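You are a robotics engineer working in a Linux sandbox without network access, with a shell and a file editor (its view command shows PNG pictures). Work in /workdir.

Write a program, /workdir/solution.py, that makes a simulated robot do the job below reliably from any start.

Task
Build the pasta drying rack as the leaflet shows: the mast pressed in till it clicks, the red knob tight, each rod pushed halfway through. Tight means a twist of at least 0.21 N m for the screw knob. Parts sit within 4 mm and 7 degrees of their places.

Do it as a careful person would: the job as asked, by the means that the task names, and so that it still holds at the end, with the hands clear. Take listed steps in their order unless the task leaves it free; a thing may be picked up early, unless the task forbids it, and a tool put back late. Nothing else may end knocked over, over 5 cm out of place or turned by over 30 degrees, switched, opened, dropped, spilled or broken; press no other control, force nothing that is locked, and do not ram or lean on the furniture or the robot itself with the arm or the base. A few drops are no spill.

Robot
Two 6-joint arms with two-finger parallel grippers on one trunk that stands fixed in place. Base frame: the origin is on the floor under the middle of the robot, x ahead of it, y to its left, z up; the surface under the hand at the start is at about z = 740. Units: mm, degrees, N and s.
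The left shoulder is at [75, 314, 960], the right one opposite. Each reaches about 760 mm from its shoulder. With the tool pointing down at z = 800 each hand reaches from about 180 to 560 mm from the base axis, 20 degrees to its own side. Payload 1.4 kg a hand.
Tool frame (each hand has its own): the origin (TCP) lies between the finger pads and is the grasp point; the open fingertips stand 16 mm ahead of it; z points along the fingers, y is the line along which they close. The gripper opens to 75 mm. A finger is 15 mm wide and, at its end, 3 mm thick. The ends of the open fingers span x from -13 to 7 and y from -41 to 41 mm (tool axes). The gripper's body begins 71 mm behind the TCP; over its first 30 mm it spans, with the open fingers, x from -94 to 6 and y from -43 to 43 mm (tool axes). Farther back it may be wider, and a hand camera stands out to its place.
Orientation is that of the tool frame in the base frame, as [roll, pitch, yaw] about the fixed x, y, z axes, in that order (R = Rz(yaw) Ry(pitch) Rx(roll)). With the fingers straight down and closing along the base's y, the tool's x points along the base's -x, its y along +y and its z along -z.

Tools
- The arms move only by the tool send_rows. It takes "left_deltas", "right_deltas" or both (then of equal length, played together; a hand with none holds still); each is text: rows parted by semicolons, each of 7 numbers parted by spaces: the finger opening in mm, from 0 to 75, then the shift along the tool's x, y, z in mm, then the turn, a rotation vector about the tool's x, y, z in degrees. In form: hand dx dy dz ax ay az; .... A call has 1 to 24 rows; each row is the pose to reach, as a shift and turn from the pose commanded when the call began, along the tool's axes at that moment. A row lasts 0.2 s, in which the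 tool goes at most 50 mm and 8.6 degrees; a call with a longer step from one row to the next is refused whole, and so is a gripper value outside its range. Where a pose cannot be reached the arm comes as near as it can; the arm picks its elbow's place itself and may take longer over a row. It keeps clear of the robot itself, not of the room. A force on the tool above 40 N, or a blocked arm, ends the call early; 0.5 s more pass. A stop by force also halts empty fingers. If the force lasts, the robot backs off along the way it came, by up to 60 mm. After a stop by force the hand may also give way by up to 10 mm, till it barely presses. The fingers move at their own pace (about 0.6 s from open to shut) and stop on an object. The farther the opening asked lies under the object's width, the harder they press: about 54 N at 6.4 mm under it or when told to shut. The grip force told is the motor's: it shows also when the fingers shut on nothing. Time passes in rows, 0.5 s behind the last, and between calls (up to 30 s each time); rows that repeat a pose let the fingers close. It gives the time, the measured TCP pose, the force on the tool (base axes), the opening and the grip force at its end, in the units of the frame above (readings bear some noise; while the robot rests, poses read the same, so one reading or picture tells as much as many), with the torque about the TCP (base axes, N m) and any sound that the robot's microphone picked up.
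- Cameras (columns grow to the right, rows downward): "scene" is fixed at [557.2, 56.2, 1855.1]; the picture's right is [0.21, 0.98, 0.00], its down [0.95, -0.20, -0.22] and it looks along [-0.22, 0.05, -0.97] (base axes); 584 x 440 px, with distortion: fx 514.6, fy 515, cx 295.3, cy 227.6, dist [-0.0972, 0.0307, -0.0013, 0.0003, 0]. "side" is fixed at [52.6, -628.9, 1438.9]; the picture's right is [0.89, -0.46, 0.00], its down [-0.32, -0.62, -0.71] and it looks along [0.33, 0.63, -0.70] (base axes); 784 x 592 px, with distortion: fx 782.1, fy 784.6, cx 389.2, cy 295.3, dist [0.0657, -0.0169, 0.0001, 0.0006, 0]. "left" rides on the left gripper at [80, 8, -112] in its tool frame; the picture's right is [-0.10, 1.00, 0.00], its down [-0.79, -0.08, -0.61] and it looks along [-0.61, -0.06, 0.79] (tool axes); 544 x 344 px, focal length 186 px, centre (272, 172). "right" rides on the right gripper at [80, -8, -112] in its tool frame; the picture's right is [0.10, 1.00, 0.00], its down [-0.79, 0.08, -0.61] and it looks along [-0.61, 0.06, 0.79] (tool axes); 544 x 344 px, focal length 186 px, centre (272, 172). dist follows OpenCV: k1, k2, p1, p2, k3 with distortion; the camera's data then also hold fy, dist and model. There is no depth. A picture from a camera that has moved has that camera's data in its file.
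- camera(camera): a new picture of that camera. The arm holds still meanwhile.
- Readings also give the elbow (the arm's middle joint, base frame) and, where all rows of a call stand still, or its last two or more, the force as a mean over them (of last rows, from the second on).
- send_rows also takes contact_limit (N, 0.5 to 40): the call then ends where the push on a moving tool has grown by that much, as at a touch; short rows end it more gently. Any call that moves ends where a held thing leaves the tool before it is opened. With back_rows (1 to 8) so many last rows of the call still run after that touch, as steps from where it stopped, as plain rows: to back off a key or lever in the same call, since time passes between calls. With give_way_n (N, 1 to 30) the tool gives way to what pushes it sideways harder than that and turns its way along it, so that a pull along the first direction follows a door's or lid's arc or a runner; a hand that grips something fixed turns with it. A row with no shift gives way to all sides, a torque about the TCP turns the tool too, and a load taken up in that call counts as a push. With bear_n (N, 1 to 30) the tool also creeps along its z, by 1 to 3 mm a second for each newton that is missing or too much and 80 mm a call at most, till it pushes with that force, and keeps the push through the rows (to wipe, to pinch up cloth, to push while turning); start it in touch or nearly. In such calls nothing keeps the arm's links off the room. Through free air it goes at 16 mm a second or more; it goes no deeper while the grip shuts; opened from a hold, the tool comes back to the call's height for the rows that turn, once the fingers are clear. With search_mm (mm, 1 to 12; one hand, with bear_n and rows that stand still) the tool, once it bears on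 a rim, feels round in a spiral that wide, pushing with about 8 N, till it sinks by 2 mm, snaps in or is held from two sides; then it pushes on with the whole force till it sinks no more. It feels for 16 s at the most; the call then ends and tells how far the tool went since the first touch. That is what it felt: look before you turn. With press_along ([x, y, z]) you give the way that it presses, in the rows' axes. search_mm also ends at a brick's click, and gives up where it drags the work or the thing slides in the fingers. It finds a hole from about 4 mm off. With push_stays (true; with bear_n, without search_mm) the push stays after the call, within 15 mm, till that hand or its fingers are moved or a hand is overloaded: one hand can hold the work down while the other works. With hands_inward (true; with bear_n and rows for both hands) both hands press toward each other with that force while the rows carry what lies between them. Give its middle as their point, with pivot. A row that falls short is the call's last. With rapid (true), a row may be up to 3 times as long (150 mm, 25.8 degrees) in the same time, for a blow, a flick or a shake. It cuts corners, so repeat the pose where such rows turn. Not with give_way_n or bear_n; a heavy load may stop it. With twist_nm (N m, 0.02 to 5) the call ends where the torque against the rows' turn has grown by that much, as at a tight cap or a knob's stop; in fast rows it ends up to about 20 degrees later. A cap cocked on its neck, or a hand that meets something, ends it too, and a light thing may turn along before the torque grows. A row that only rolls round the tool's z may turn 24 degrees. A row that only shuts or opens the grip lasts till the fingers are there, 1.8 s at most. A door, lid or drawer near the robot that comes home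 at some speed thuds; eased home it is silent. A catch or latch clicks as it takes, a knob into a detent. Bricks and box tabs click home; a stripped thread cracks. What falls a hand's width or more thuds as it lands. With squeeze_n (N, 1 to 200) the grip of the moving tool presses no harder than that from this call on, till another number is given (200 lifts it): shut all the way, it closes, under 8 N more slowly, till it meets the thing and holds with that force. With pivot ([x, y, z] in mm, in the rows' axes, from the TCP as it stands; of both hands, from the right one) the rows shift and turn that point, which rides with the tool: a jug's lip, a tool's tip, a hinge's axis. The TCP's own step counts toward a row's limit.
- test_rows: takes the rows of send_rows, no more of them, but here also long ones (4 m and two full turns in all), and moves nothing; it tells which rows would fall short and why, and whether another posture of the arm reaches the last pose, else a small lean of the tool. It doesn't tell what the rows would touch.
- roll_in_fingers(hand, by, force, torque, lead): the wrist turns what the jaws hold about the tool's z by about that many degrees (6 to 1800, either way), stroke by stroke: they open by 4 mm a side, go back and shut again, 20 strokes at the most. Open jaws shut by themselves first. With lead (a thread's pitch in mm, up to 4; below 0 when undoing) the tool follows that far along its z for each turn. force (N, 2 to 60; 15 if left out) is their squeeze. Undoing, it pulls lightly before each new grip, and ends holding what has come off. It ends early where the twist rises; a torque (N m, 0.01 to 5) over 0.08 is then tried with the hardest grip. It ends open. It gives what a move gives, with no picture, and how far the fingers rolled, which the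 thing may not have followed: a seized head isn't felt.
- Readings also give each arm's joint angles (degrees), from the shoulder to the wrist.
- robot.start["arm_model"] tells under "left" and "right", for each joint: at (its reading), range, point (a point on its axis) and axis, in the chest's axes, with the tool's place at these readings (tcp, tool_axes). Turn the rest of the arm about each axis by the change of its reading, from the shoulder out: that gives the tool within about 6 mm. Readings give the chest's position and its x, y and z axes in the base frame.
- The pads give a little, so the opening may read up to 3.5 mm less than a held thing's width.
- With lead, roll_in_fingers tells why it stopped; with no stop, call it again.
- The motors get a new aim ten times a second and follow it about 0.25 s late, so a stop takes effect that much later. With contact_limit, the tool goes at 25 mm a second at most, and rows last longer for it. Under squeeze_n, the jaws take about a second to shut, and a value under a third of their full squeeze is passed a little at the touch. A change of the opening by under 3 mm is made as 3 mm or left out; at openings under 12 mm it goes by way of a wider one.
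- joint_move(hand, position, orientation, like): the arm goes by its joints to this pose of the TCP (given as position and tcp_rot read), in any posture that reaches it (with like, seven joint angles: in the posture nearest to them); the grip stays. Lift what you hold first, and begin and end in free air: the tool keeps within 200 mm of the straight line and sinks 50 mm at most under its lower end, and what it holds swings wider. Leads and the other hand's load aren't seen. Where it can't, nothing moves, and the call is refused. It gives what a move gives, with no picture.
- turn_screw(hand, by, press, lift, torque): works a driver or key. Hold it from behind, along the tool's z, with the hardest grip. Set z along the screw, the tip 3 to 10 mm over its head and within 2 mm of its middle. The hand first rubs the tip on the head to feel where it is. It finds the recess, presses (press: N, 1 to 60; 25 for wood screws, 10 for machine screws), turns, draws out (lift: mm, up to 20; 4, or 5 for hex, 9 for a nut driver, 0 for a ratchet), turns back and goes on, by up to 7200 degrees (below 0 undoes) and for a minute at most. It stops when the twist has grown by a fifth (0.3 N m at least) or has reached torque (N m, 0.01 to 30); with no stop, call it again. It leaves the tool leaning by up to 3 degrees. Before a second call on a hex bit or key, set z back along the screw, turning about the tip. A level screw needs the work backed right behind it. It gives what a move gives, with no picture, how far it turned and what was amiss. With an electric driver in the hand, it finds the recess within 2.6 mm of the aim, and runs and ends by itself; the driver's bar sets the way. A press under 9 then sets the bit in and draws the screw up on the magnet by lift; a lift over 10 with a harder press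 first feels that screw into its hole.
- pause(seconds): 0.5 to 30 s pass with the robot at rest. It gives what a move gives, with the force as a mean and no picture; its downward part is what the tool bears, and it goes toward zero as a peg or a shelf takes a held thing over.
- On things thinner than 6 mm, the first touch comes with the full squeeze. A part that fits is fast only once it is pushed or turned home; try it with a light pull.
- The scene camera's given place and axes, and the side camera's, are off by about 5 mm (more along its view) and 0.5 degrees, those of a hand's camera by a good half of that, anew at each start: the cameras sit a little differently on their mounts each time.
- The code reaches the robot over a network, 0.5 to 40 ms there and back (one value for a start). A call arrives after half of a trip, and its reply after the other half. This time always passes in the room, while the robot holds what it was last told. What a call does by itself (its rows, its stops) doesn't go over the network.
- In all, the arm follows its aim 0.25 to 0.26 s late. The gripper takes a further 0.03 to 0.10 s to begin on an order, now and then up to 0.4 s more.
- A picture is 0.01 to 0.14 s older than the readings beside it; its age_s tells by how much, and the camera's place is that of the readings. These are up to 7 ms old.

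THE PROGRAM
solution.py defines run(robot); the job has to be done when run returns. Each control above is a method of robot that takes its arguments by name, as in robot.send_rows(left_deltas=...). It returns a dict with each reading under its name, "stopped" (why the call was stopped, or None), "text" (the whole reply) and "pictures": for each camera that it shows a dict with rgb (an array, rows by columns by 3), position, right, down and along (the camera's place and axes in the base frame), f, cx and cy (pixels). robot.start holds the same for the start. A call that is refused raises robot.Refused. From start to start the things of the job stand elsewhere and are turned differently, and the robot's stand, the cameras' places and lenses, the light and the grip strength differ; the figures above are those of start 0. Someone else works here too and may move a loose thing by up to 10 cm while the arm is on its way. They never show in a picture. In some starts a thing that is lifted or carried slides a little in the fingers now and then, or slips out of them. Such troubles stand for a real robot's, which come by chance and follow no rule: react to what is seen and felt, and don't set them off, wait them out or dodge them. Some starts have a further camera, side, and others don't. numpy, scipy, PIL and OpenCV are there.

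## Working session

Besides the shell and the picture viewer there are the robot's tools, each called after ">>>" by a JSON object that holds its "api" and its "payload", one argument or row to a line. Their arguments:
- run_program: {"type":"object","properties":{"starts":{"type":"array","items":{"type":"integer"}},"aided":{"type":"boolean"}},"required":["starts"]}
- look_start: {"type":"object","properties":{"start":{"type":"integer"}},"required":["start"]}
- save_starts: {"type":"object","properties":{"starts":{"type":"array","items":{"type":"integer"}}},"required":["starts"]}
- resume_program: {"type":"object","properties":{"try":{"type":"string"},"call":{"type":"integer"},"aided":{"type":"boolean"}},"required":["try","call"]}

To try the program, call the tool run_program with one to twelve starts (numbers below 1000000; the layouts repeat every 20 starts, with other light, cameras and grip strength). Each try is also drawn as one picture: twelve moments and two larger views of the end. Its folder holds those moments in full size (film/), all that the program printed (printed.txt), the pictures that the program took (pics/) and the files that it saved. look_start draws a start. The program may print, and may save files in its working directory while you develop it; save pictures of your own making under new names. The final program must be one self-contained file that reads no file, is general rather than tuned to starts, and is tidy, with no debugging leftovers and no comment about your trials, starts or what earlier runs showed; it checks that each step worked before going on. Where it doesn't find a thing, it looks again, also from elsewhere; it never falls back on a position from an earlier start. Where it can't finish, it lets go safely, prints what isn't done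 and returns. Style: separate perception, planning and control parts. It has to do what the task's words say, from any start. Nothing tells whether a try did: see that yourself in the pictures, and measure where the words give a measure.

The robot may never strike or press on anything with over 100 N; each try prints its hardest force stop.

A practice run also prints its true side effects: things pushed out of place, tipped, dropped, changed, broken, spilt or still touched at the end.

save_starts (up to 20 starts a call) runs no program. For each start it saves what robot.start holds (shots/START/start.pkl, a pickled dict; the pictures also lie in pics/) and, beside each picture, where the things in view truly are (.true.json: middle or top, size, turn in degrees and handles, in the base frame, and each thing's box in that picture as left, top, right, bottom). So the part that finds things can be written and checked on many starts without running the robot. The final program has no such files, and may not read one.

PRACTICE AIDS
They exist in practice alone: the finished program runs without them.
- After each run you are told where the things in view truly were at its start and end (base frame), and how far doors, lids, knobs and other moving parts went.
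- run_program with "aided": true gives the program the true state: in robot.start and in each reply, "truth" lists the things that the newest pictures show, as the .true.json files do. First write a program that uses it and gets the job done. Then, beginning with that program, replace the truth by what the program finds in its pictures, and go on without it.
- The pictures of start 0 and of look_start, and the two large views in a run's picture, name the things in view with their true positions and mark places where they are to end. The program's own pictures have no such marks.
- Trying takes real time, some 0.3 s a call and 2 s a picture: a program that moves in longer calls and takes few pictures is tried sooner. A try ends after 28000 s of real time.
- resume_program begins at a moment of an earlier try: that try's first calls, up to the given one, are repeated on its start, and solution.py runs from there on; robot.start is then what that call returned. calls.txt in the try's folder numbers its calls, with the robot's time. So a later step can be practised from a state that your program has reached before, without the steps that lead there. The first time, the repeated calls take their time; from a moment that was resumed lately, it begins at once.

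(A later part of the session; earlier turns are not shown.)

```bash
cd /workdir && cat src/a_*.py src/b_*.py src/c_*.py
```

```text
"""Builds the pasta drying rack with two soft arms, guided by the hand cameras."""
import collections
import copy
import functools
import itertools

import cv2
import numpy as np
from scipy.sparse.csgraph import dijkstra
from scipy.spatial import ConvexHull
from scipy.spatial.transform import Rotation

cv2.setNumThreads(1)

# =====================================================================================
# Geometry: poses are 4 x 4 matrices, lengths are mm and angles degrees
# =====================================================================================

EX, EY, EZ = np.eye(3)


def unit(v):
    v = np.asarray(v, float)
    return v / (np.linalg.norm(v, axis=-1, keepdims=True) + 1e-12)


def cross(a, b):
    a, b = np.asarray(a), np.asarray(b)
    return np.stack([a[..., 1] * b[..., 2] - a[..., 2] * b[..., 1], a[..., 2] * b[..., 0] - a[..., 0] * b[..., 2],
                     a[..., 0] * b[..., 1] - a[..., 1] * b[..., 0]], -1)


def shift(x=0.0, y=0.0, z=0.0):
    pose = np.eye(4)
    pose[:3, 3] = x, y, z
    return pose


def turn(rotvec):
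    """The pose that turns by a rotation vector."""
    x, y, z = np.radians(rotvec)
    angle = np.sqrt(x * x + y * y + z * z) + 1e-12
    k = np.array([[0, -z, y], [z, 0, -x], [-y, x, 0]]) / angle
    pose = np.eye(4)
    pose[:3, :3] += np.sin(angle) * k + (1 - np.cos(angle)) * k @ k
    return pose


def rot_x(angle):
    return turn((angle, 0, 0))


def rot_y(angle):
    return turn((0, angle, 0))


def rot_z(angle):
    return turn((0, 0, angle))


def frame(origin, x, y, z):
    pose = np.eye(4)
    pose[:3] = np.column_stack([x, y, z, origin])
    return pose


def inverse(pose):
    return np.linalg.inv(pose)


def place(pose, points):
    return np.asarray(points) @ pose[:3, :3].T + pose[:3, 3]


def rotvec_of(pose):
    return Rotation.from_matrix(pose[:3, :3]).as_rotvec(degrees=True)


def difference(a, b):
    """Shift and turn (base axes, about the pose's own origin) that take pose b to pose a."""
    return np.r_[a[:3, 3] - b[:3, 3], rotvec_of(a[:3, :3] @ b[:3, :3].T)]


def nudged(pose, step):
    moved = pose.copy()
    moved[:3, :3] = turn(step[3:])[:3, :3] @ pose[:3, :3]
    moved[:3, 3] += step[:3]
    return moved


def stepped(step):
    """The pose that shifts by step[:3] and turns by step[3:]."""
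    return nudged(np.eye(4), step)


def adjoint(pose):
    """Takes a step in the pose's own axes to a twist (mm, radians) about the base frame's origin."""
    matrix = np.zeros((6, 6))
    matrix[:3, :3], matrix[3:, 3:] = pose[:3, :3], np.radians(pose[:3, :3])
    matrix[:3, 3:] = cross(pose[:3, 3], matrix[3:, 3:].T).T
    return matrix


def blend(a, b, share):
    return nudged(a, difference(b, a) * share)


def heading(vector):
    return np.degrees(np.arctan2(vector[1], vector[0]))


def wrapped(angle, period=360.0):
    return (angle + period / 2) % period - period / 2


def angle_between(a, b):
    return np.degrees(np.arccos(np.clip(unit(a) @ unit(b), -1, 1)))


class Solid:
    """A convex solid, as corner points and as face planes."""

    def __init__(self, corners):
        self.corners = np.asarray(corners, float)
        self.planes = np.unique(np.round(ConvexHull(self.corners).equations, 5), axis=0)
        self.middle = (self.corners.min(0) + self.corners.max(0)) / 2
        self.radius = np.linalg.norm(self.corners - self.middle, axis=1).max()

    def clearance(self, points):
        """About how far points lie outside (below 0: inside)."""
        return (points @ self.planes[:, :3].T + self.planes[:, 3]).max(-1)

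    def entry(self, eye, points, grow=0.0):
        """The share of the way from eye to each point at which the solid begins (inf: never)."""
        height = self.planes[:, :3] @ eye + self.planes[:, 3] - grow
        slope = (points - eye) @ self.planes[:, :3].T
        share = -height / np.where(np.abs(slope) < 1e-9, 1e-9, slope)
        first = np.where(slope <= -1e-9, share, -np.inf).max(1)
        last = np.where(slope > -1e-9, share, np.inf).min(1)
        return np.where((first < last) & (last > 0), first, np.inf)


def box(x, y, z):
    return Solid(list(itertools.product(x, y, z)))


def drum(radius, z, sides=12, x=0.0):
    ring = np.radians(np.arange(sides) * 360 / sides)
    return Solid([(x + radius * np.cos(a), radius * np.sin(a), h) for a in ring for h in z])


class Frame:
    """Something with a pose, which stands in the room or rides on a parent frame."""

    def __init__(self, offset, parent=None):
        self.offset, self.parent, self.slot = offset, parent, None

    @property
    def pose(self):
        return self.offset if self.parent is None else self.parent.pose @ self.offset

    def rides_on(self, other):
        return self.parent is not None and (self.parent is other or self.parent.rides_on(other))

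    def twists(self, count):
        """How the frame moves with each of the estimator's unknowns."""
        twists = np.zeros((6, count)) if self.parent is None else self.parent.twists(count)
        if self.slot is not None:
            twists[:, self.slot] += self.own_twists()
        return twists

    def own_twists(self):
        return adjoint(self.pose)

    def correct(self, step):
        self.offset = self.offset @ stepped(step)


# =====================================================================================
# The parts: each has its origin in the middle of its bottom face and z along its axis
# =====================================================================================

WOOD, BROWN, RED, MARBLE, STEEL, BLACK, MAT = range(7)
TABLE_Z = 740.0


class Shape:
    """Solids, for hiding and for clearance, and edge samples, for fitting to pictures.

    A sample is a point on the core line of a rounded edge, with the line's direction, the rounding's
    radius and the normals of the two faces that meet. The limb of a cylinder has side = 1 or -1.
    """

    def __init__(self, material):
        self.material = material
        self.solids = []
        self._rows = []

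    def _sample(self, point, along, radius, face_a, face_b, side=0, inner=False, material=None):
        self._rows.append([*point, *along, *face_a, *face_b, radius, side, inner,
                           self.material if material is None else material])

    def add_box(self, x, y, z, rounding=0.5, spacing=3.0, top=True, bottom=True):
        self.solids.append(box(x, y, z))
        span = np.array([x, y, z], float)
        for k in range(3):
            i, j = (k + 1) % 3, (k + 2) % 3
            length = span[k, 1] - span[k, 0] - 4
            count = int(np.clip(length / spacing, 2, 24))
            for end_i, end_j in itertools.product((0, 1), repeat=2):
                a, b = np.eye(3)[i] * (2 * end_i - 1), np.eye(3)[j] * (2 * end_j - 1)
                if (a[2] + b[2] > 0 and not top) or (a[2] + b[2] < 0 and not bottom):
                    continue
                for n in range(count):
                    point = np.zeros(3)
                    point[[i, j, k]] = span[i, end_i], span[j, end_j], span[k, 0] + 2 + length * (n + 0.5) / count
                    self._sample(point - rounding * (a + b), np.eye(3)[k], rounding, a, b)
        return self

    def add_drum(self, radius, z, rounding=0.6, count=32, spacing=3.0, top=True, bottom=True, material=None):
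        self.solids.append(drum(radius, z))
        steps = int(np.clip((z[1] - z[0] - 3) / spacing, 1, 50))
        for n, side in itertools.product(range(steps), (1, -1)):
            height = z[0] + 1.5 + (z[1] - z[0] - 3) * (n + 0.5) / steps
            self._sample((0, 0, height), EZ, radius, EX, EX, side, material=material)
        for height, up, wanted in ((z[0], -EZ, bottom), (z[1], EZ, top)):
            for a in np.radians(np.arange(count) * 360 / count) if wanted else ():
                out = np.array([np.cos(a), np.sin(a), 0])
                self._sample(out * (radius - rounding) + EZ * height - up * rounding, cross(EZ, out), rounding, out, up,
                             material=material)
        return self

    def add_solid(self, solid):
        self.solids.append(solid)
        return self

    def add_square_hole(self, width, height, up):
        for out, n in itertools.product((EX, EY, -EX, -EY), np.linspace(-0.32, 0.32, 4)):
            along = cross(EZ, out)
            self._sample((out / 2 + along * n) * width + EZ * height, along, 0, up, -out, inner=True)
        return self

    def add_round_hole(self, middle, radius, normal, count=12):
        u = unit(cross(normal, (0.6, 0.0, 0.8)))
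        for a in np.radians(np.arange(count) * 360 / count):
            out = u * np.cos(a) + cross(normal, u) * np.sin(a)
            self._sample(np.asarray(middle) + out * radius, cross(normal, out), 0, normal, -out, inner=True)
        return self

    def done(self):
        rows = np.array(self._rows, float).reshape(-1, 16)
        self.point, self.along, self.face_a, self.face_b = (rows[:, k:k + 3] for k in (0, 3, 6, 9))
        self.radius, self.side = rows[:, 12], rows[:, 13]
        self.inner, self.materials = rows[:, 14] > 0, rows[:, 15].astype(int)
        self.corners = np.vstack([solid.corners for solid in self.solids])
        self.middle = (self.corners.min(0) + self.corners.max(0)) / 2
        self.size = np.ptp(self.corners, axis=0)
        return self


def both(half):
    return -half, half


BLOCK_HEIGHT, SPACER_HEIGHT, COLLAR_HEIGHT, KNOB_HEIGHT, FOOT_HEIGHT = 24.0, 26.0, 9.0, 26.0, 30.0
BLOCK_LENGTH = {"short block": 84.0, "medium block": 112.0, "long block": 140.0}
TENON, SHOULDER, SHAFT_TOP, MAST_LENGTH = 22.0, 172.0, 295.0, 317.0
ROD_LENGTH, ROD_HOLE_INSET = 260.0, 14.0


def block_shape(length):
    shape = Shape(WOOD).add_box(both(length / 2), both(18), (0, BLOCK_HEIGHT))
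    shape.add_square_hole(17.5, BLOCK_HEIGHT, EZ).add_square_hole(17.5, 0, -EZ)
    for end, side in itertools.product((1, -1), repeat=2):
        shape.add_round_hole((end * (length / 2 - ROD_HOLE_INSET), side * 18, BLOCK_HEIGHT / 2), 5.7, side * EY)
    return shape.done()


SHAPES = {name: block_shape(length) for name, length in BLOCK_LENGTH.items()}
SHAPES.update({
    "foot": Shape(MARBLE).add_box(both(70), both(70), (0, FOOT_HEIGHT), 1.5).add_square_hole(23, FOOT_HEIGHT, EZ).done(),
    "mast": Shape(WOOD).add_box(both(10), both(10), (0, TENON), top=False)
    .add_box(both(14), both(14), (TENON, SHOULDER)).add_box(both(8), both(8), (SHOULDER, SHAFT_TOP), bottom=False)
    .add_drum(3.3, (SHAFT_TOP, MAST_LENGTH), count=8, bottom=False, material=STEEL).done(),
    "spacer": Shape(BROWN).add_box(both(14), both(14), (0, SPACER_HEIGHT))
    .add_square_hole(17.5, SPACER_HEIGHT, EZ).add_square_hole(17.5, 0, -EZ).done(),
    "collar": Shape(BROWN).add_drum(20, (0, COLLAR_HEIGHT), count=40)
    .add_round_hole((0, 0, COLLAR_HEIGHT), 4.4, EZ).add_round_hole((0, 0, 0), 4.4, -EZ).done(),
    "knob": Shape(RED).add_drum(11, (0, 7), top=False).add_drum(16, (7, 21))
    .add_drum(14, (21, KNOB_HEIGHT), bottom=False).done(),
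    "rod": Shape(WOOD).add_drum(5, (0, ROD_LENGTH), 1.0, count=10).done(),
    "rod rest": Shape(BROWN).add_box(both(108), (72, 88), (0, 12)).add_box(both(108), (-88, -72), (0, 12))
    .add_box(both(8), both(72), (0, 4)).done(),
    "leaflet": Shape(MARBLE).add_box((0, 2), both(212), (0, 300))
    .add_solid(Solid([(x, y, z) for x, z in ((3, 2), (3, 260), (164, 95)) for y in both(210)])).done(),
})
WEIGHTS = {"mast": 1.05, "short block": 0.4, "medium block": 0.55, "long block": 0.7, "spacer": 0.08, "collar": 0.07,
           "knob": 0.2, "rod": 0.13}
KIT = ["foot", "mast", *BLOCK_LENGTH, "spacer", "spacer", "collar", "knob"] + ["rod"] * 6


class Lie:
    """A way for a part to lie: its pose from the place on the table under its middle."""

    def __init__(self, kind, tipped=(0, 0, 0), period=180.0, lift=0.0, usual=True):
        corners = place(turn(tipped), SHAPES[kind].corners)
        low, high = corners.min(0), corners.max(0)
        self.kind, self.period, self.usual, self.size = kind, period, usual, high - low
        self.pose = shift(*-(low + high)[:2] / 2, lift - low[2]) @ turn(tipped)
        self.heights = TABLE_Z + lift + self.size[2] * np.array([0, 0.5, 1])

    def at(self, x, y, yaw):
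        return shift(x, y, TABLE_Z) @ rot_z(yaw) @ self.pose


LIES = [Lie("foot", period=90), Lie("mast", (0, 90, 0), 360), Lie("rod", (0, 90, 0), lift=12),
        Lie("spacer", period=90), Lie("collar", period=0), Lie("knob", period=0),
        *(Lie(kind) for kind in BLOCK_LENGTH), *(Lie(kind, (90, 0, 0), usual=False) for kind in BLOCK_LENGTH),
        Lie("rod", (0, 90, 0), usual=False), Lie("spacer", (0, 90, 0), usual=False),
        Lie("knob", (0, 180, 0), 0, usual=False), Lie("knob", (0, 90, 0), 360, usual=False)]


class Body(Frame):
    """A shape at a pose."""

    def __init__(self, kind, offset, parent=None, shape=None):
        super().__init__(offset, parent)
        self.kind, self.shape = kind, shape or SHAPES[kind]

    @property
    def middle(self):
        return place(self.pose, self.shape.middle)

    def at(self, pose):
        return Body(self.kind, pose, shape=self.shape)


# =====================================================================================
# The arms: kinematics, their errors, and the room that they take up
# =====================================================================================

SHOULDERS = {"left": shift(60, 300, 960), "right": shift(60, -300, 960)}
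JOINT_AXES = (2, 1, 1, 1, 0, 2)
JOINT_PLACES = np.array([(0, 0, 0), (20, 0, 0), (0, 0, 264), (-60, 0, 245), (0, 0, 74), (0, 0, 0)], float)
TOOL_PLACE = np.array([44.0, 0.0, 166.3])
JOINT_RANGES = np.array([(-148, 173), (-88, 118), (2, 175), (-88, 88), (-88, 88), (-118, 118)], float)
JOINT_STIFFNESS = np.radians([80, 80, 80, 10, 10, 10])
JOINT_FRICTION = np.array([0.45, 0.55, 0.55, 0.65, 0.65, 0.6])
LOAD_FRICTION = np.array([0.0, 0.06, 0.04, 0.15, 0.3, 0.0])
MAX_OPENING, STRAIGHT_ELBOW = 75.0, 16.0


def links(angles):
    """The poses of the six links and of the tool, from the shoulder, for any number of postures."""
    radians = np.radians(angles)
    poses = np.tile(np.eye(4), radians.shape[:-1] + (7, 1, 1))
    poses[..., :6, :3, 3], poses[..., 6, :3, 3] = JOINT_PLACES, TOOL_PLACE
    cos, sin = np.cos(radians), np.sin(radians)
    for k, axis in enumerate(JOINT_AXES):
        i, j = (axis + 1) % 3, (axis + 2) % 3
        poses[..., k, i, i] = poses[..., k, j, j] = cos[..., k]
        poses[..., k, j, i], poses[..., k, i, j] = sin[..., k], -sin[..., k]
    for k in range(1, 7):
        poses[..., k, :, :] = poses[..., k - 1, :, :] @ poses[..., k, :, :]
    return poses


def joint_lines(poses):
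    """A point on each joint's axis, and the axis, from the links' poses."""
    return poses[..., :6, :3, 3], np.stack([poses[..., k, :3, axis] for k, axis in enumerate(JOINT_AXES)], -2)


def joint_effects(poses, point):
    """How a point on the tool shifts (mm) and how the tool turns (degrees) for a degree of each joint."""
    points, axes = joint_lines(poses)
    return np.hstack([cross(np.radians(axes), point - points), axes]).T


def posture(tool):
    """The joint angles for tool poses given from the shoulder; nan where they are out of reach."""
    axes = tool[..., :3, :3]
    wrist = tool[..., :3, 3] - axes @ TOOL_PLACE
    swing = np.arctan2(wrist[..., 1], wrist[..., 0])
    cos, sin = np.cos(swing)[..., None], np.sin(swing)[..., None]
    ahead, aside = cos * axes[..., 0, :] + sin * axes[..., 1, :], cos * axes[..., 1, :] - sin * axes[..., 0, :]
    pitch = (np.arctan2(ahead[..., 2], axes[..., 2, 2]) + 1) % (2 * np.pi) - 1
    out = np.hypot(wrist[..., 0], wrist[..., 1]) - JOINT_PLACES[1, 0] - JOINT_PLACES[4, 2] * np.sin(pitch)
    up = wrist[..., 2] - JOINT_PLACES[4, 2] * np.cos(pitch)
    upper, fore = np.linalg.norm(JOINT_PLACES[2:4], axis=1)
    cosine = (out ** 2 + up ** 2 - upper ** 2 - fore ** 2) / (2 * upper * fore)
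    bend = np.arccos(np.where(np.abs(cosine) < 1, cosine, np.nan))
    lean = np.arctan2(out, up) - np.arctan2(fore * np.sin(bend), upper + fore * np.cos(bend))
    elbow = bend - np.arctan2(JOINT_PLACES[3, 0], JOINT_PLACES[3, 2])
    return np.degrees(np.stack([swing, lean, elbow, pitch - lean - elbow, -np.arcsin(np.clip(aside[..., 2], -1, 1)),
                                np.arctan2(aside[..., 0], aside[..., 1])], -1))


def weight_torques(angles):
    """About what torque (N m) the arm's own weight puts on each joint."""
    poses = links(angles)
    points, axes = joint_lines(poses)
    torques = np.zeros(np.shape(angles))
    for link, middle, mass in ((1, (0, 0, 132), 1.3), (2, (-30, 0, 122), 1.0), (3, (0, 0, 74), 0.8), (5, (0, 0, 80), 0.7)):
        arms = (poses[..., link, :3, :] @ (*middle, 1))[..., None, :] - points
        torques[..., :link + 1] += (cross(arms, EZ * -9.81e-3 * mass) * axes).sum(-1)[..., :link + 1]
    return torques


class Hand(Frame):
    """The true tool frame. A joint lies off its motor by a fixed offset, by sag, by play and by a passing rest."""

    USUAL_ERRORS = np.array([(0, 0, 0, 0, 0, 0), (0, 0.03, 0.05, 0.35, 0.5, 0), (0.15, 0, 0, 0.08, 0.12, 0.1), (0,) * 6])
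    ERROR_SIGMA = np.array([(1.5, 2, 2, 3, 3, 3), (0.01, 0.1, 0.15, 0.3, 0.4, 0.01), (0.05, 0.01, 0.01, 0.05, 0.07, 0.06),
                            (0.06, 0.09, 0.09, 0.13, 0.12, 0.1)])

    def __init__(self, side):
        super().__init__(np.eye(4), Frame(SHOULDERS[side]))
        self.side, self.errors, self.opening = side, self.USUAL_ERRORS, MAX_OPENING
        self.trail, self.strain = np.zeros(6), np.zeros(6)
        self.set_motors(np.zeros(6))

    def _causes(self, motors):
        torques = weight_torques(motors) + self.strain
        return np.stack([np.ones_like(torques), torques, np.clip(self.trail + 10 * torques, -1, 1), np.ones_like(torques)], -2)

    def set_motors(self, motors):
        self.motors, self.causes = motors, self._causes(motors)
        self.correct(np.zeros(self.errors.size))

    def correct(self, step):
        self.errors = self.errors + step.reshape(self.errors.shape)
        self.angles = self.motors + (self.errors * self.causes).sum(0)
        self.offset = links(self.angles)[6]

    def jacobian(self, angles, point):
        return joint_effects(self.parent.pose @ links(angles), point)

    def own_twists(self):
        twists = self.jacobian(self.angles, np.zeros(3))
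        twists[3:] = np.radians(twists[3:])
        return np.hstack([twists * cause for cause in self.causes])

    def motors_for(self, angles):
        return angles - (self.errors * self._causes(angles - self.errors[0])).sum(-2)

    def angles_for(self, poses):
        return posture(inverse(self.parent.pose) @ poses)

    def pose_at(self, angles):
        return self.parent.pose @ links(angles)[..., 6, :, :]

    def leeway(self, angles):
        """How many degrees the tightest joint has left; far below 0 for what is out of reach."""
        motors = angles - self.errors[0]
        spare = np.minimum(motors - JOINT_RANGES[:, 0], JOINT_RANGES[:, 1] - motors)
        spare[..., 2] = np.minimum(spare[..., 2], (np.minimum(motors, angles)[..., 2] - STRAIGHT_ELBOW) / 1.5)
        return np.nan_to_num(spare.min(-1), nan=-99.0)


def chain(start, end, count):
    """A row of balls (x, y, z, radius)."""
    return np.linspace(start, end, count)


def finger_balls(side, opening):
    """Balls along the rims of a finger, which is a wedge that flares toward the tool's -x."""
    rims = np.vstack([chain((3.2, 2, 13.2, 2.8), (-5.5, 2, 13.2, 2.8), 3),
                      chain((3, 2.2, 8, 3), (2, 4.5, -16, 5), 5), chain((1, 8, -27, 8), (-3, 15, -54, 15), 3),
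                      chain((-10, 2.2, 9, 3), (-32, 4.5, -18, 5), 7), chain((-42, 8, -32, 8), (-62, 15, -54, 13), 3),
                      [(-6, 3, -2, 4), (-14, 5, -18, 7), (-20, 11, -38, 13), (-32, 15, -56, 15),
                       (-78, 8, -58, 10), (-78, 22, -58, 10), (-89, 8, -60, 8), (-89, 22, -60, 8)]])
    return rims * (1, side, 1, 1) + (0, side * opening / 2, 0, 0)


def tool_balls(side, opening):
    """The first FINGER_BALLS of them are the fingers."""
    lens = 8 if side == "left" else -8
    plate = [(x, y, -80, 13) for x in (-83, -63, -44, -24, -4) for y in (-36, -18, 0, 18, 36)]
    racks = [(x, y * (opening / 2 + 20), -72, 14) for x in (-72, -44, -16, -4) for y in (1, -1)]
    return np.vstack([finger_balls(1, opening), finger_balls(-1, opening), plate, racks, [(-82, 0, -106, 19)],
                      chain((-44, 0, -108, 32), (-44, 0, -178, 33), 4), chain((-5, lens, -121, 8), (70, lens, -121, 8), 6),
                      [(87, lens, -121, 17)]])


FINGER_BALLS = 2 * len(finger_balls(1, 0))
LINK_BALLS = {1: chain((0, 0, 40, 46), (0, 0, 264, 48), 6),
              2: np.vstack([[(-45, 0, 15, 54)], chain((-60, 0, 55, 42), (-60, 0, 245, 45), 6)]),
              3: np.array([(-45, 0, 74, 37), (-70, 0, 74, 37), (-35, 0, 25, 44)], float)}


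def arm_balls(hand, angles, opening, load=()):
    """The balls of the tool, then of its load, then of the links: middles for each posture, and radii."""
    poses = hand.parent.pose @ links(angles)
    groups = [(6, np.vstack([tool_balls(hand.side, opening), np.reshape(load, (-1, 4))])), *LINK_BALLS.items()]
    middles = [balls[:, :3] @ np.swapaxes(poses[..., k, :3, :3], -1, -2) + poses[..., k, None, :3, 3] for k, balls in groups]
    return np.concatenate(middles, -2), np.concatenate([balls[:, 3] for _, balls in groups])


@functools.lru_cache(32)
def tool_shape(opening):
    tool = Shape(BLACK).add_solid(box((-94, 6), both(max(45, opening / 2 + 33)), (-92, -66)))
    tool.add_solid(drum(30, (-200, -92), 8, -44)).add_solid(box((-94, -70), both(16), (-118, -92)))
    tool.add_solid(box((-15, 75), both(13), (-128, -116))).add_solid(box((88, 106), both(20), (-137, -106)))
    outlines = ([(6, 16, 3), (-9, 16, 3), (6, -20, 10), (-38, -20, 10)], [(6, -20, 10), (-38, -20, 10), (7, -40, 20), (-62, -40, 20)],
                [(7, -40, 20), (-62, -40, 20), (7, -54, 31), (-94, -54, 31), (7, -66, 31), (-94, -66, 31)])
    for side, outline in itertools.product((1, -1), outlines):
        tool.add_solid(Solid([(x, side * (opening / 2 + y), z) for x, z, thick in outline for y in (0, thick)]))
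    return tool


def arm_bodies(hand, angles=None, opening=None):
    """The arm as solids: as it is, or as it would be."""
    poses, tool = hand.parent.pose @ links(hand.angles if angles is None else angles), tool_shape(round(opening or hand.opening))
    bodies = [Body("hand", np.eye(4), hand, tool) if angles is None else Body("hand", poses[6], shape=tool)]
    return bodies + [Body("link", poses[k], shape=shape) for k, shape in LINK_SHAPES.items()]


LINK_SHAPES = {1: Shape(BLACK).add_solid(drum(44, (-115, 300), 8)), 2: Shape(BLACK).add_solid(drum(46, (-20, 280), 8, -55)),
               3: Shape(BLACK).add_solid(box((-100, -10), both(34), (0, 108)))}
STAND = Body("stand", np.eye(4), shape=Shape(BLACK).add_solid(box((-80, 170), both(425), (792, 850)))
             .add_solid(box((-85, -15), both(35), (850, 1400))).add_solid(box((-170, 60), both(120), (1400, 1650)))
             .add_solid(box((18, 102), (258, 342), (850, 995))).add_solid(box((18, 102), (-342, -258), (850, 995))))
```

```bash
cd /workdir && cat src/d_*.py
```

```text
# =====================================================================================
# Perception: pictures, edges and the fitting of poses to them
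# =====================================================================================

MAT_TINT = np.array([-0.185, 0.185])
OUTLINE_BIAS = 0.15


def ramp(value, low, high):
    return np.clip((value - low) / (high - low), 0, 1)


def tints(rgb):
    """Log ratios red/green and green/blue, and log brightness."""
    logs = np.log(cv2.GaussianBlur(rgb, (0, 0), 0.7) + 4)
    return logs[..., 0] - logs[..., 1], logs[..., 1] - logs[..., 2], logs.mean(-1)


def colour_cast(rgb):
    """A camera's colour cast, taken from the green table top."""
    red, yellow, light = tints(np.asarray(rgb, np.float32))
    green = (yellow - red > 0.26) & (red < -0.06) & (yellow < 0.4) & (light > 3.8)
    return np.median([red[green], yellow[green]], axis=1) - MAT_TINT if green.sum() > 2000 else np.zeros(2)


def given_pose(data):
    axes = Rotation.from_matrix(np.column_stack([data["right"], data["down"], data["along"]])).as_matrix()
    return frame(data["position"], *axes.T)


class Picture:
    """A picture with its lens. Its pose has x to the right, y down and z along the view."""

    def __init__(self, camera, data, cast=(0.0, 0.0)):
        self.camera, self.pose = camera, camera.pose
        self.focal = np.array([data["f"], data.get("fy", data["f"])], float)
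        self.centre = np.array([data["cx"], data["cy"]], float) - 0.5
        self.dist = np.asarray(data.get("dist", np.zeros(5)), float)
        self.rgb = np.asarray(data["rgb"], np.float32)
        self.size = np.array(self.rgb.shape[1::-1])
        red, yellow, self.light = tints(self.rgb)
        self.red, self.yellow = red - np.float32(cast[0]), yellow - np.float32(cast[1])
        self.screens = []
        self._maps = {}

    def frozen(self):
        """The picture with a camera that no fit moves."""
        picture = copy.copy(self)
        picture.camera, picture.screens = Frame(self.pose), [body.at(body.pose) for body in self.screens]
        return picture

    def bare(self):
        picture = copy.copy(self)
        picture.screens = []
        return picture

    def likeness(self, material, blur=0.0):
        """Per pixel, from 0 to 1: how much it looks like the material."""
        if (material, blur) not in self._maps:
            red, yellow, light = self.red, self.yellow, self.light
            if blur:
                like = cv2.GaussianBlur(self.likeness(material), (0, 0), blur)
            elif material == WOOD:
                like = (ramp(red, -0.03, 0.05) * ramp(red + yellow, 0.2, 0.33) * ramp(red - 0.25 * yellow, 0.2, 0.13)
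                        * ramp(light, 2.9, 3.4))
            elif material == BROWN:
                like = (ramp(red, 0.04, 0.18) * ramp(red - 0.25 * yellow + 0.12 * (4.2 - light), 0.06, 0.15)
                        * ramp(red - yellow, 0.42, 0.25) * ramp(light, 5.0, 4.7))
                fringe = cv2.dilate(cv2.blur(like, (2, 2)), np.ones((5, 5))) * ramp(red, -0.06, 0.04) * ramp(light, 5.0, 4.7)
                like = np.maximum(like, fringe)
            elif material == RED:
                like = ramp(red - 0.6 * yellow, 0.15, 0.4)
            elif material == MARBLE:
                like = ramp(yellow - red, 0.27, 0.15) * ramp(red + yellow, 0.33, 0.2) * ramp(light, 4.1, 4.6)
            elif material == BLACK:
                like = ramp(np.hypot(red, yellow), 0.2, 0.1) * ramp(light, 4.75, 4.4)
            elif material == MAT:
                like = ramp(red, -0.04, -0.11) * ramp(yellow - red, 0.12, 0.24)
            else:
                like = np.full(red.shape, 0.5)
            self._maps[material, blur] = like.astype(np.float32)
        return self._maps[material, blur]

    def pixels(self, local):
        xy = local[..., :2] / np.maximum(local[..., 2:], 1e-3)
        if self.dist.any():
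            k1, k2, p1, p2, k3 = self.dist
            x, y = np.clip(xy[..., 0], -3, 3), np.clip(xy[..., 1], -3, 3)
            r2 = x * x + y * y
            s = np.minimum(r2, 1.2)
            gain = 1 + s * (k1 + s * (k2 + s * k3))
            xy = np.stack([x * gain + 2 * p1 * x * y + p2 * (r2 + 2 * x * x),
                           y * gain + p1 * (r2 + 2 * y * y) + 2 * p2 * x * y], -1)
        return np.clip(xy * self.focal + self.centre, -3e3, 3e3)

    def project(self, points):
        """Pixels of points, and whether they lie in the picture."""
        local = (points - self.pose[:3, 3]) @ self.pose[:3, :3]
        pixels = self.pixels(local)
        return pixels, (local[..., 2] > 15) & ((pixels > 3) & (pixels < self.size - 4)).all(-1)

    def slopes(self, points):
        """Pixels of points, and their change for a millimetre along each base axis."""
        pixels = self.project(points[:, None] + np.vstack([np.zeros(3), np.eye(3) * 0.01]))[0]
        return pixels[:, 0], (pixels[:, 1:] - pixels[:, :1]) * 100

    def rays(self, pixels):
        lens = np.array([[self.focal[0], 0, self.centre[0]], [0, self.focal[1], self.centre[1]], [0, 0, 1]])
        xy = cv2.undistortPoints(np.asarray(pixels, float).reshape(-1, 1, 2), lens, self.dist).reshape(-1, 2)
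        return np.column_stack([xy, np.ones(len(xy))]) @ self.pose[:3, :3].T

    def on_plane(self, pixels, height):
        rays = self.rays(pixels)
        return self.pose[:3, 3] + rays * ((height - self.pose[2, 3]) / np.minimum(rays[:, 2:], -1e-3))


def lookup(image, pixels):
    pixels = np.ascontiguousarray(pixels, np.float32)
    return cv2.remap(image, pixels, None, cv2.INTER_LINEAR, borderMode=cv2.BORDER_REPLICATE)


def hidden(eye, points, bodies, grow=-0.6):
    """Which points some body hides from the eye."""
    covered = np.zeros(len(points), bool)
    if not len(points):
        return covered
    ways = points - eye
    lengths = (ways * ways).sum(1)
    for body in bodies:
        pose = body.pose
        for solid in body.shape.solids:
            to_middle = place(pose, solid.middle) - eye
            along = ways @ to_middle
            share = np.clip(along / lengths, 0, 1)
            miss = share * (share * lengths - 2 * along) + to_middle @ to_middle
            near = np.flatnonzero((miss < (solid.radius + abs(grow)) ** 2) & ~covered)
            if len(near):
                back = inverse(pose)
                covered[near] = solid.entry(place(back, eye), place(back, points[near]), grow) < 1
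    return covered


class Edges:
    """The edge samples of some bodies that a picture should show, and the edges that it does show near them."""

    def __init__(self, picture, bodies, others=()):
        self.picture, self.bodies = picture, list(bodies)
        columns = [np.concatenate(c) for c in zip(*(self._facing(k, body) for k, body in enumerate(self.bodies)))]
        eye = picture.pose[:3, 3]
        keep = ~hidden(eye, columns[0], self.bodies + [b for b in others if b not in self.bodies])
        keep[keep] = ~hidden(eye, columns[0][keep], picture.screens, 1.5)
        points, self.local, along, out, self.outline, self.inner, self.material, self.owner = (c[keep] for c in columns)
        self.pixels, slopes = picture.slopes(points)
        tangent = unit(np.einsum("nk,nkd->nd", along, slopes))
        self.normal = tangent[:, ::-1] * (1, -1)
        self.normal *= np.sign(np.einsum("nk,nkd,nd->n", out, slopes, self.normal))[:, None]

    def _facing(self, number, body):
        shape, pose = body.shape, body.pose
        to_eye = unit(place(inverse(pose), self.picture.pose[:3, 3]) - shape.point)
        front_a, front_b = (to_eye * shape.face_a).sum(1), (to_eye * shape.face_b).sum(1)
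        lesser, greater = np.minimum(front_a, front_b), np.maximum(front_a, front_b)
        corner, limb = unit(shape.face_a + shape.face_b), shape.side != 0
        out = unit(cross(shape.along, to_eye))
        out *= np.where(limb, shape.side, np.sign((out * corner).sum(1) + 1e-9))[:, None]
        crease = ~limb & ~shape.inner & (lesser > 0.15)
        outline = limb | (~shape.inner & (lesser < 0.02) & (greater > 0.02))
        local = shape.point + np.where(crease[:, None], corner, out) * shape.radius[:, None]
        points = place(pose, local)
        use = (crease | outline | (shape.inner & (front_a > 0.3))) & (np.abs((to_eye * shape.along).sum(1)) < 0.97)
        use &= self.picture.project(points)[1]
        return (points[use], local[use], shape.along[use] @ pose[:3, :3].T, out[use] @ pose[:3, :3].T, outline[use],
                shape.inner[use], shape.materials[use], np.full(use.sum(), number))

    def __len__(self):
        return len(self.owner)

    def points(self):
        poses = np.array([body.pose for body in self.bodies])[self.owner]
        return np.einsum("nij,nj->ni", poses[:, :3, :3], self.local) + poses[:, :3, 3]

    def likeness(self, pixels, blur=0.0, chosen=slice(None)):
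        """How much the picture looks like each sample's material at pixels[sample, :]."""
        like, materials = np.zeros(pixels.shape[:2], np.float32), self.material[chosen]
        for material in np.unique(materials):
            like[materials == material] = lookup(self.picture.likeness(material, blur), pixels[materials == material])
        return like

    def search(self, reach):
        """Notes the three likeliest edges within reach of each sample: their offsets and their merits."""
        if not len(self):
            self.merit = self.found = np.zeros((0, 3))
            return
        steps = np.arange(-reach - 2.5, reach + 2.6, 0.5)
        line = self.pixels[:, None] + steps[:, None] * self.normal[:, None]
        aside = (self.normal[:, ::-1] * (0.8, -0.8))[:, None]
        colour = sum(lookup(self.picture.rgb, line + k * aside) for k in (-1, 0, 1)) / 3
        change = colour[:, 2:] + np.roll(colour, -1, 1)[:, 2:] * 0.5 - colour[:, :-2] - np.roll(colour, 1, 1)[:, :-2] * 0.5
        grey = change.mean(-1, keepdims=True)
        strength = np.sqrt(grey[..., 0] ** 2 + 1.5 * ((change - grey) ** 2).sum(-1))
        like = self.likeness(line)
        before, here, after = strength[:, 3:-5], strength[:, 4:-4], strength[:, 5:-3]
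        inside, outside = np.maximum(like[:, 2:-8], like[:, :-10]), np.minimum(like[:, 8:-2], like[:, 10:])
        fitting = np.where(self.outline[:, None], (0.08 + inside) * (1.08 - 0.75 * outside),
                           np.where(self.inner[:, None], 0.4 * inside, 0.5 * np.minimum(inside, outside)))
        fitting[self.material == STEEL] = 0.5
        contrast = here / (0.12 * colour.mean(-1)[:, 5:-5] + 6)
        merit = np.where((here >= before) & (here > after), fitting * contrast ** 2 / (1 + contrast ** 2), 0)
        offset = steps[5:-5] + 0.25 * (after - before) / np.maximum(2 * here - before - after, 1e-3)
        best = np.argsort(-merit, axis=1)[:, :3]
        self.merit = np.take_along_axis(merit, best, 1)
        self.found = np.where(self.merit > 0, np.take_along_axis(offset, best, 1), 0)

    def misses(self, spread):
        """Per sample: its distance in pixels from its edge, the trust in that, and the distance's slope."""
        points = self.points()
        pixels, slopes = self.picture.slopes(points)
        gaps = (((pixels - self.pixels) * self.normal).sum(1) - OUTLINE_BIAS * self.outline)[:, None] - self.found
        odds = self.merit * np.exp(-0.5 * (gaps / spread) ** 2)
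        total = odds.sum(1) + 1e-9
        trust = total / (total + 0.12) * (odds * self.merit).sum(1) / total
        return (odds * gaps).sum(1) / total, trust, np.einsum("nkd,nd->nk", slopes, self.normal), points

    def size(self, body):
        """How many pixels the body's samples span."""
        return np.ptp(self.pixels[self.owner == self.bodies.index(body)], axis=0).max()

    def support(self, body=None):
        """The share of the outline samples that lie on a fitting edge, and how many such samples there are."""
        if not len(self) or body not in self.bodies + [None]:
            return 0.0, 0
        mine = self.outline & (self.material != STEEL)
        if body is not None:
            mine &= self.owner == self.bodies.index(body)
        return (self.misses(0.7)[1][mine] > 0.1).sum() / max(mine.sum(), 1), int(mine.sum())


class Estimator:
    """One joint Gaussian over the arms' errors, the cameras' places and the parts' poses."""

    EDGE_SIGMA = 0.6
    SHARED_SIGMA = np.array([0.12, 0.12, 0.2])

    def __init__(self):
        self.frames, self.covariance = [], np.zeros((0, 0))

    def add(self, frame, sigma):
        start, sigma = len(self.covariance), np.ravel(sigma)
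        frame.slot = slice(start, start + len(sigma))
        self.frames.append(frame)
        self.covariance = np.pad(self.covariance, (0, len(sigma)))
        self.covariance[frame.slot, frame.slot] = np.diag(sigma ** 2)
        return frame

    def loosen(self, frame, sigma, axes=None):
        """Adds doubt: along and about the frame's own axes, or those of the pose that is given as axes."""
        change = np.eye(6) if axes is None else np.linalg.solve(adjoint(frame.pose), adjoint(axes))
        self.covariance[frame.slot, frame.slot] += (change * np.square(sigma)) @ change.T

    def restart(self, frame, pose, sigma, parent=None, axes=None):
        """Forgets what was known of the frame and puts it at the pose."""
        if frame.slot is None:
            self.add(frame, np.zeros(6))
        frame.parent, frame.offset = parent, pose if parent is None else inverse(parent.pose) @ pose
        self.covariance[frame.slot], self.covariance[:, frame.slot] = 0, 0
        self.loosen(frame, sigma, axes)

    def fade(self, hand, travel):
        """The passing part of an arm's error is the less known, the farther its joints have gone."""
        kept, passing = np.exp(-travel / 15), slice(hand.slot.stop - 6, hand.slot.stop)
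        self.covariance[passing] *= kept
        self.covariance[:, passing] *= kept
        self.covariance[passing, passing] += np.diag(hand.ERROR_SIGMA[-1] ** 2 * (1 - kept ** 2))
        hand.errors = hand.errors * np.array([1, 1, 1, kept])[:, None]

    def twists(self, frame, other=None):
        count = len(self.covariance)
        return frame.twists(count) - (0 if other is None else other.twists(count))

    def doubt(self, frame, other=None, axes=None):
        """The covariance of the frame's pose as seen from the other."""
        rows = np.linalg.solve(adjoint(frame.pose if axes is None else axes), self.twists(frame, other))
        return rows @ self.covariance @ rows.T

    def hand_over(self, frame, parent):
        """From now on the frame rides on another parent."""
        change, pose = np.eye(len(self.covariance)), frame.pose
        change[frame.slot] = np.linalg.solve(adjoint(pose), self.twists(frame, parent))
        self.covariance = change @ self.covariance @ change.T
        frame.parent, frame.offset = parent, pose if parent is None else inverse(parent.pose) @ pose

    def assume(self, frame, pose, sigma, other=None, axes=None):
        """Takes in that the frame is at the pose, which rides on the other frame."""
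        axes = pose if axes is None else axes
        rows = np.linalg.solve(adjoint(axes), self.twists(frame, other))
        miss = difference(inverse(axes) @ pose @ inverse(frame.pose) @ axes, np.eye(4))
        gain = np.linalg.solve(rows @ self.covariance @ rows.T + np.diag(np.square(sigma)), rows @ self.covariance).T
        self.correct(gain @ miss)
        self.covariance = self.covariance - gain @ rows @ self.covariance

    def correct(self, step):
        for frame in self.frames:
            frame.correct(step[frame.slot])

    def remember(self):
        return [dict(vars(frame)) for frame in self.frames], self.covariance.copy()

    def recall(self, memory):
        for frame, state in zip(self.frames, memory[0]):
            vars(frame).update(state)
        self.covariance = memory[1].copy()

    def scatter(self, picture, bodies, others=(), blurs=(4.0, 2.5, 1.5), draws=400, caution=0.002):
        """A wide, coarse search by the colours on both sides of the outlines. Gives the step that it took."""
        rng = np.random.default_rng(0)
        gone = np.zeros(len(self.covariance))
        relative = np.vstack([self.twists(body, picture.camera) for body in bodies])
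        values, vectors = np.linalg.eigh(relative @ self.covariance @ relative.T)
        modes = self.covariance @ relative.T @ vectors / np.sqrt(np.maximum(values, 1e-12))
        picture.pose = picture.camera.pose
        at = spread = None
        for blur in blurs:
            edges = Edges(picture, bodies, others)
            chosen = np.flatnonzero(edges.outline & (edges.material != STEEL))
            if len(chosen) < 6:
                break
            chosen = chosen[np.linspace(0, len(chosen) - 1, min(len(chosen), 160)).astype(int)]
            points = edges.points()[chosen]
            twists = (relative @ modes).reshape(len(bodies), 6, -1)[edges.owner[chosen]].transpose(0, 2, 1)
            ways = (twists[..., :3] + cross(twists[..., 3:], points[:, None])) @ picture.pose[:3, :3]
            local = (points - picture.pose[:3, 3]) @ picture.pose[:3, :3]
            if at is None:
                seen = (ways[..., :2] - ways[..., 2:] * (local[:, :2] / local[:, 2:])[:, None]) / local[:, 2:, None]
                strongest = np.linalg.eigh(np.einsum("nid,njd->ij", seen, seen))[1][:, -6:]
                modes, ways = modes @ strongest, np.einsum("nid,ij->njd", ways, strongest)
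                at, spread = np.zeros(6), np.eye(6) * 1.5
            across, best = edges.normal[chosen, None] * (blur + 0.5), np.zeros(6)
            for count in (draws, draws // 3):
                steps = best + rng.standard_normal((count, 6)) @ np.linalg.cholesky(spread).T
                steps[0] = best
                pixels = picture.pixels(local[:, None] + steps @ ways)
                scores = (edges.likeness(pixels - across, blur, chosen) - edges.likeness(pixels + across, blur, chosen)).mean(0)
                order = np.argsort(caution * ((at + steps) ** 2).sum(1) - scores)
                best = steps[order[0]]
                offsets = steps[order[:count // 16]] - best
                spread = 0.75 * offsets.T @ offsets / len(offsets) + 0.12 * spread
            at, gone = at + best, gone + modes @ best
            self.correct(modes @ best)
            picture.pose = picture.camera.pose
        return gone

    def fit(self, pictures, bodies, others=(), reaches=(5, 3, 2), gone=0.0):
        """Moves cameras and bodies till the bodies' edges lie on those in the pictures. Gives each picture's edges."""
        prior = np.linalg.inv(self.covariance + 1e-8 * np.eye(len(self.covariance)))
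        gone = gone + np.zeros(len(prior))
        for reach in reaches:
            self._follow(pictures)
            found = [Edges(picture, bodies, others) for picture in pictures]
            for edges in found:
                edges.search(reach)
            for spread in np.geomspace(0.5 * reach, max(0.2 * reach, 0.6), 3):
                matrix, pull = prior.copy(), -prior @ gone
                for edges in found:
                    self._weigh(edges, spread, matrix, pull)
                step = np.linalg.solve(matrix, pull)
                self.correct(step)
                self._follow(pictures)
                gone += step
        covariance = np.linalg.inv(matrix)
        self.covariance = (covariance + covariance.T) / 2
        return found

    def foreseen(self, picture, bodies, others):
        """Lessens the doubt as far as the picture would, if it showed the bodies where they are thought to be."""
        picture.pose = picture.camera.pose
        matrix = np.linalg.inv(self.covariance + 1e-8 * np.eye(len(self.covariance)))
        edges = Edges(picture, bodies, others)
        edges.found, edges.merit = np.zeros((len(edges), 1)), np.where(edges.outline, 0.5, 0.15)[:, None]
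        self._weigh(edges, self.EDGE_SIGMA, matrix, np.zeros(len(matrix)))
        self.covariance = np.linalg.inv(matrix)

    @staticmethod
    def _follow(pictures):
        for picture in pictures:
            picture.pose = picture.camera.pose

    def _weigh(self, edges, spread, matrix, pull):
        """Adds what the edges tell. Those of one body may share a small shift and swelling in the picture."""
        if not len(edges):
            return
        gaps, trust, slopes, points = edges.misses(spread)
        rows = np.column_stack([slopes, cross(points, slopes), edges.normal, edges.outline, gaps])
        weights, camera = trust / max(self.EDGE_SIGMA, spread) ** 2, self.twists(edges.picture.camera)
        for number in np.unique(edges.owner):
            mine = edges.owner == number
            sums = (rows[mine].T * weights[mine]) @ rows[mine]
            sums -= sums[:, 6:9] @ np.linalg.solve(sums[6:9, 6:9] + np.diag(self.SHARED_SIGMA ** -2), sums[6:9])
            twists = self.twists(edges.bodies[number]) - camera
            matrix += twists.T @ sums[:6, :6] @ twists
            pull -= twists.T @ sums[:6, 9]
```

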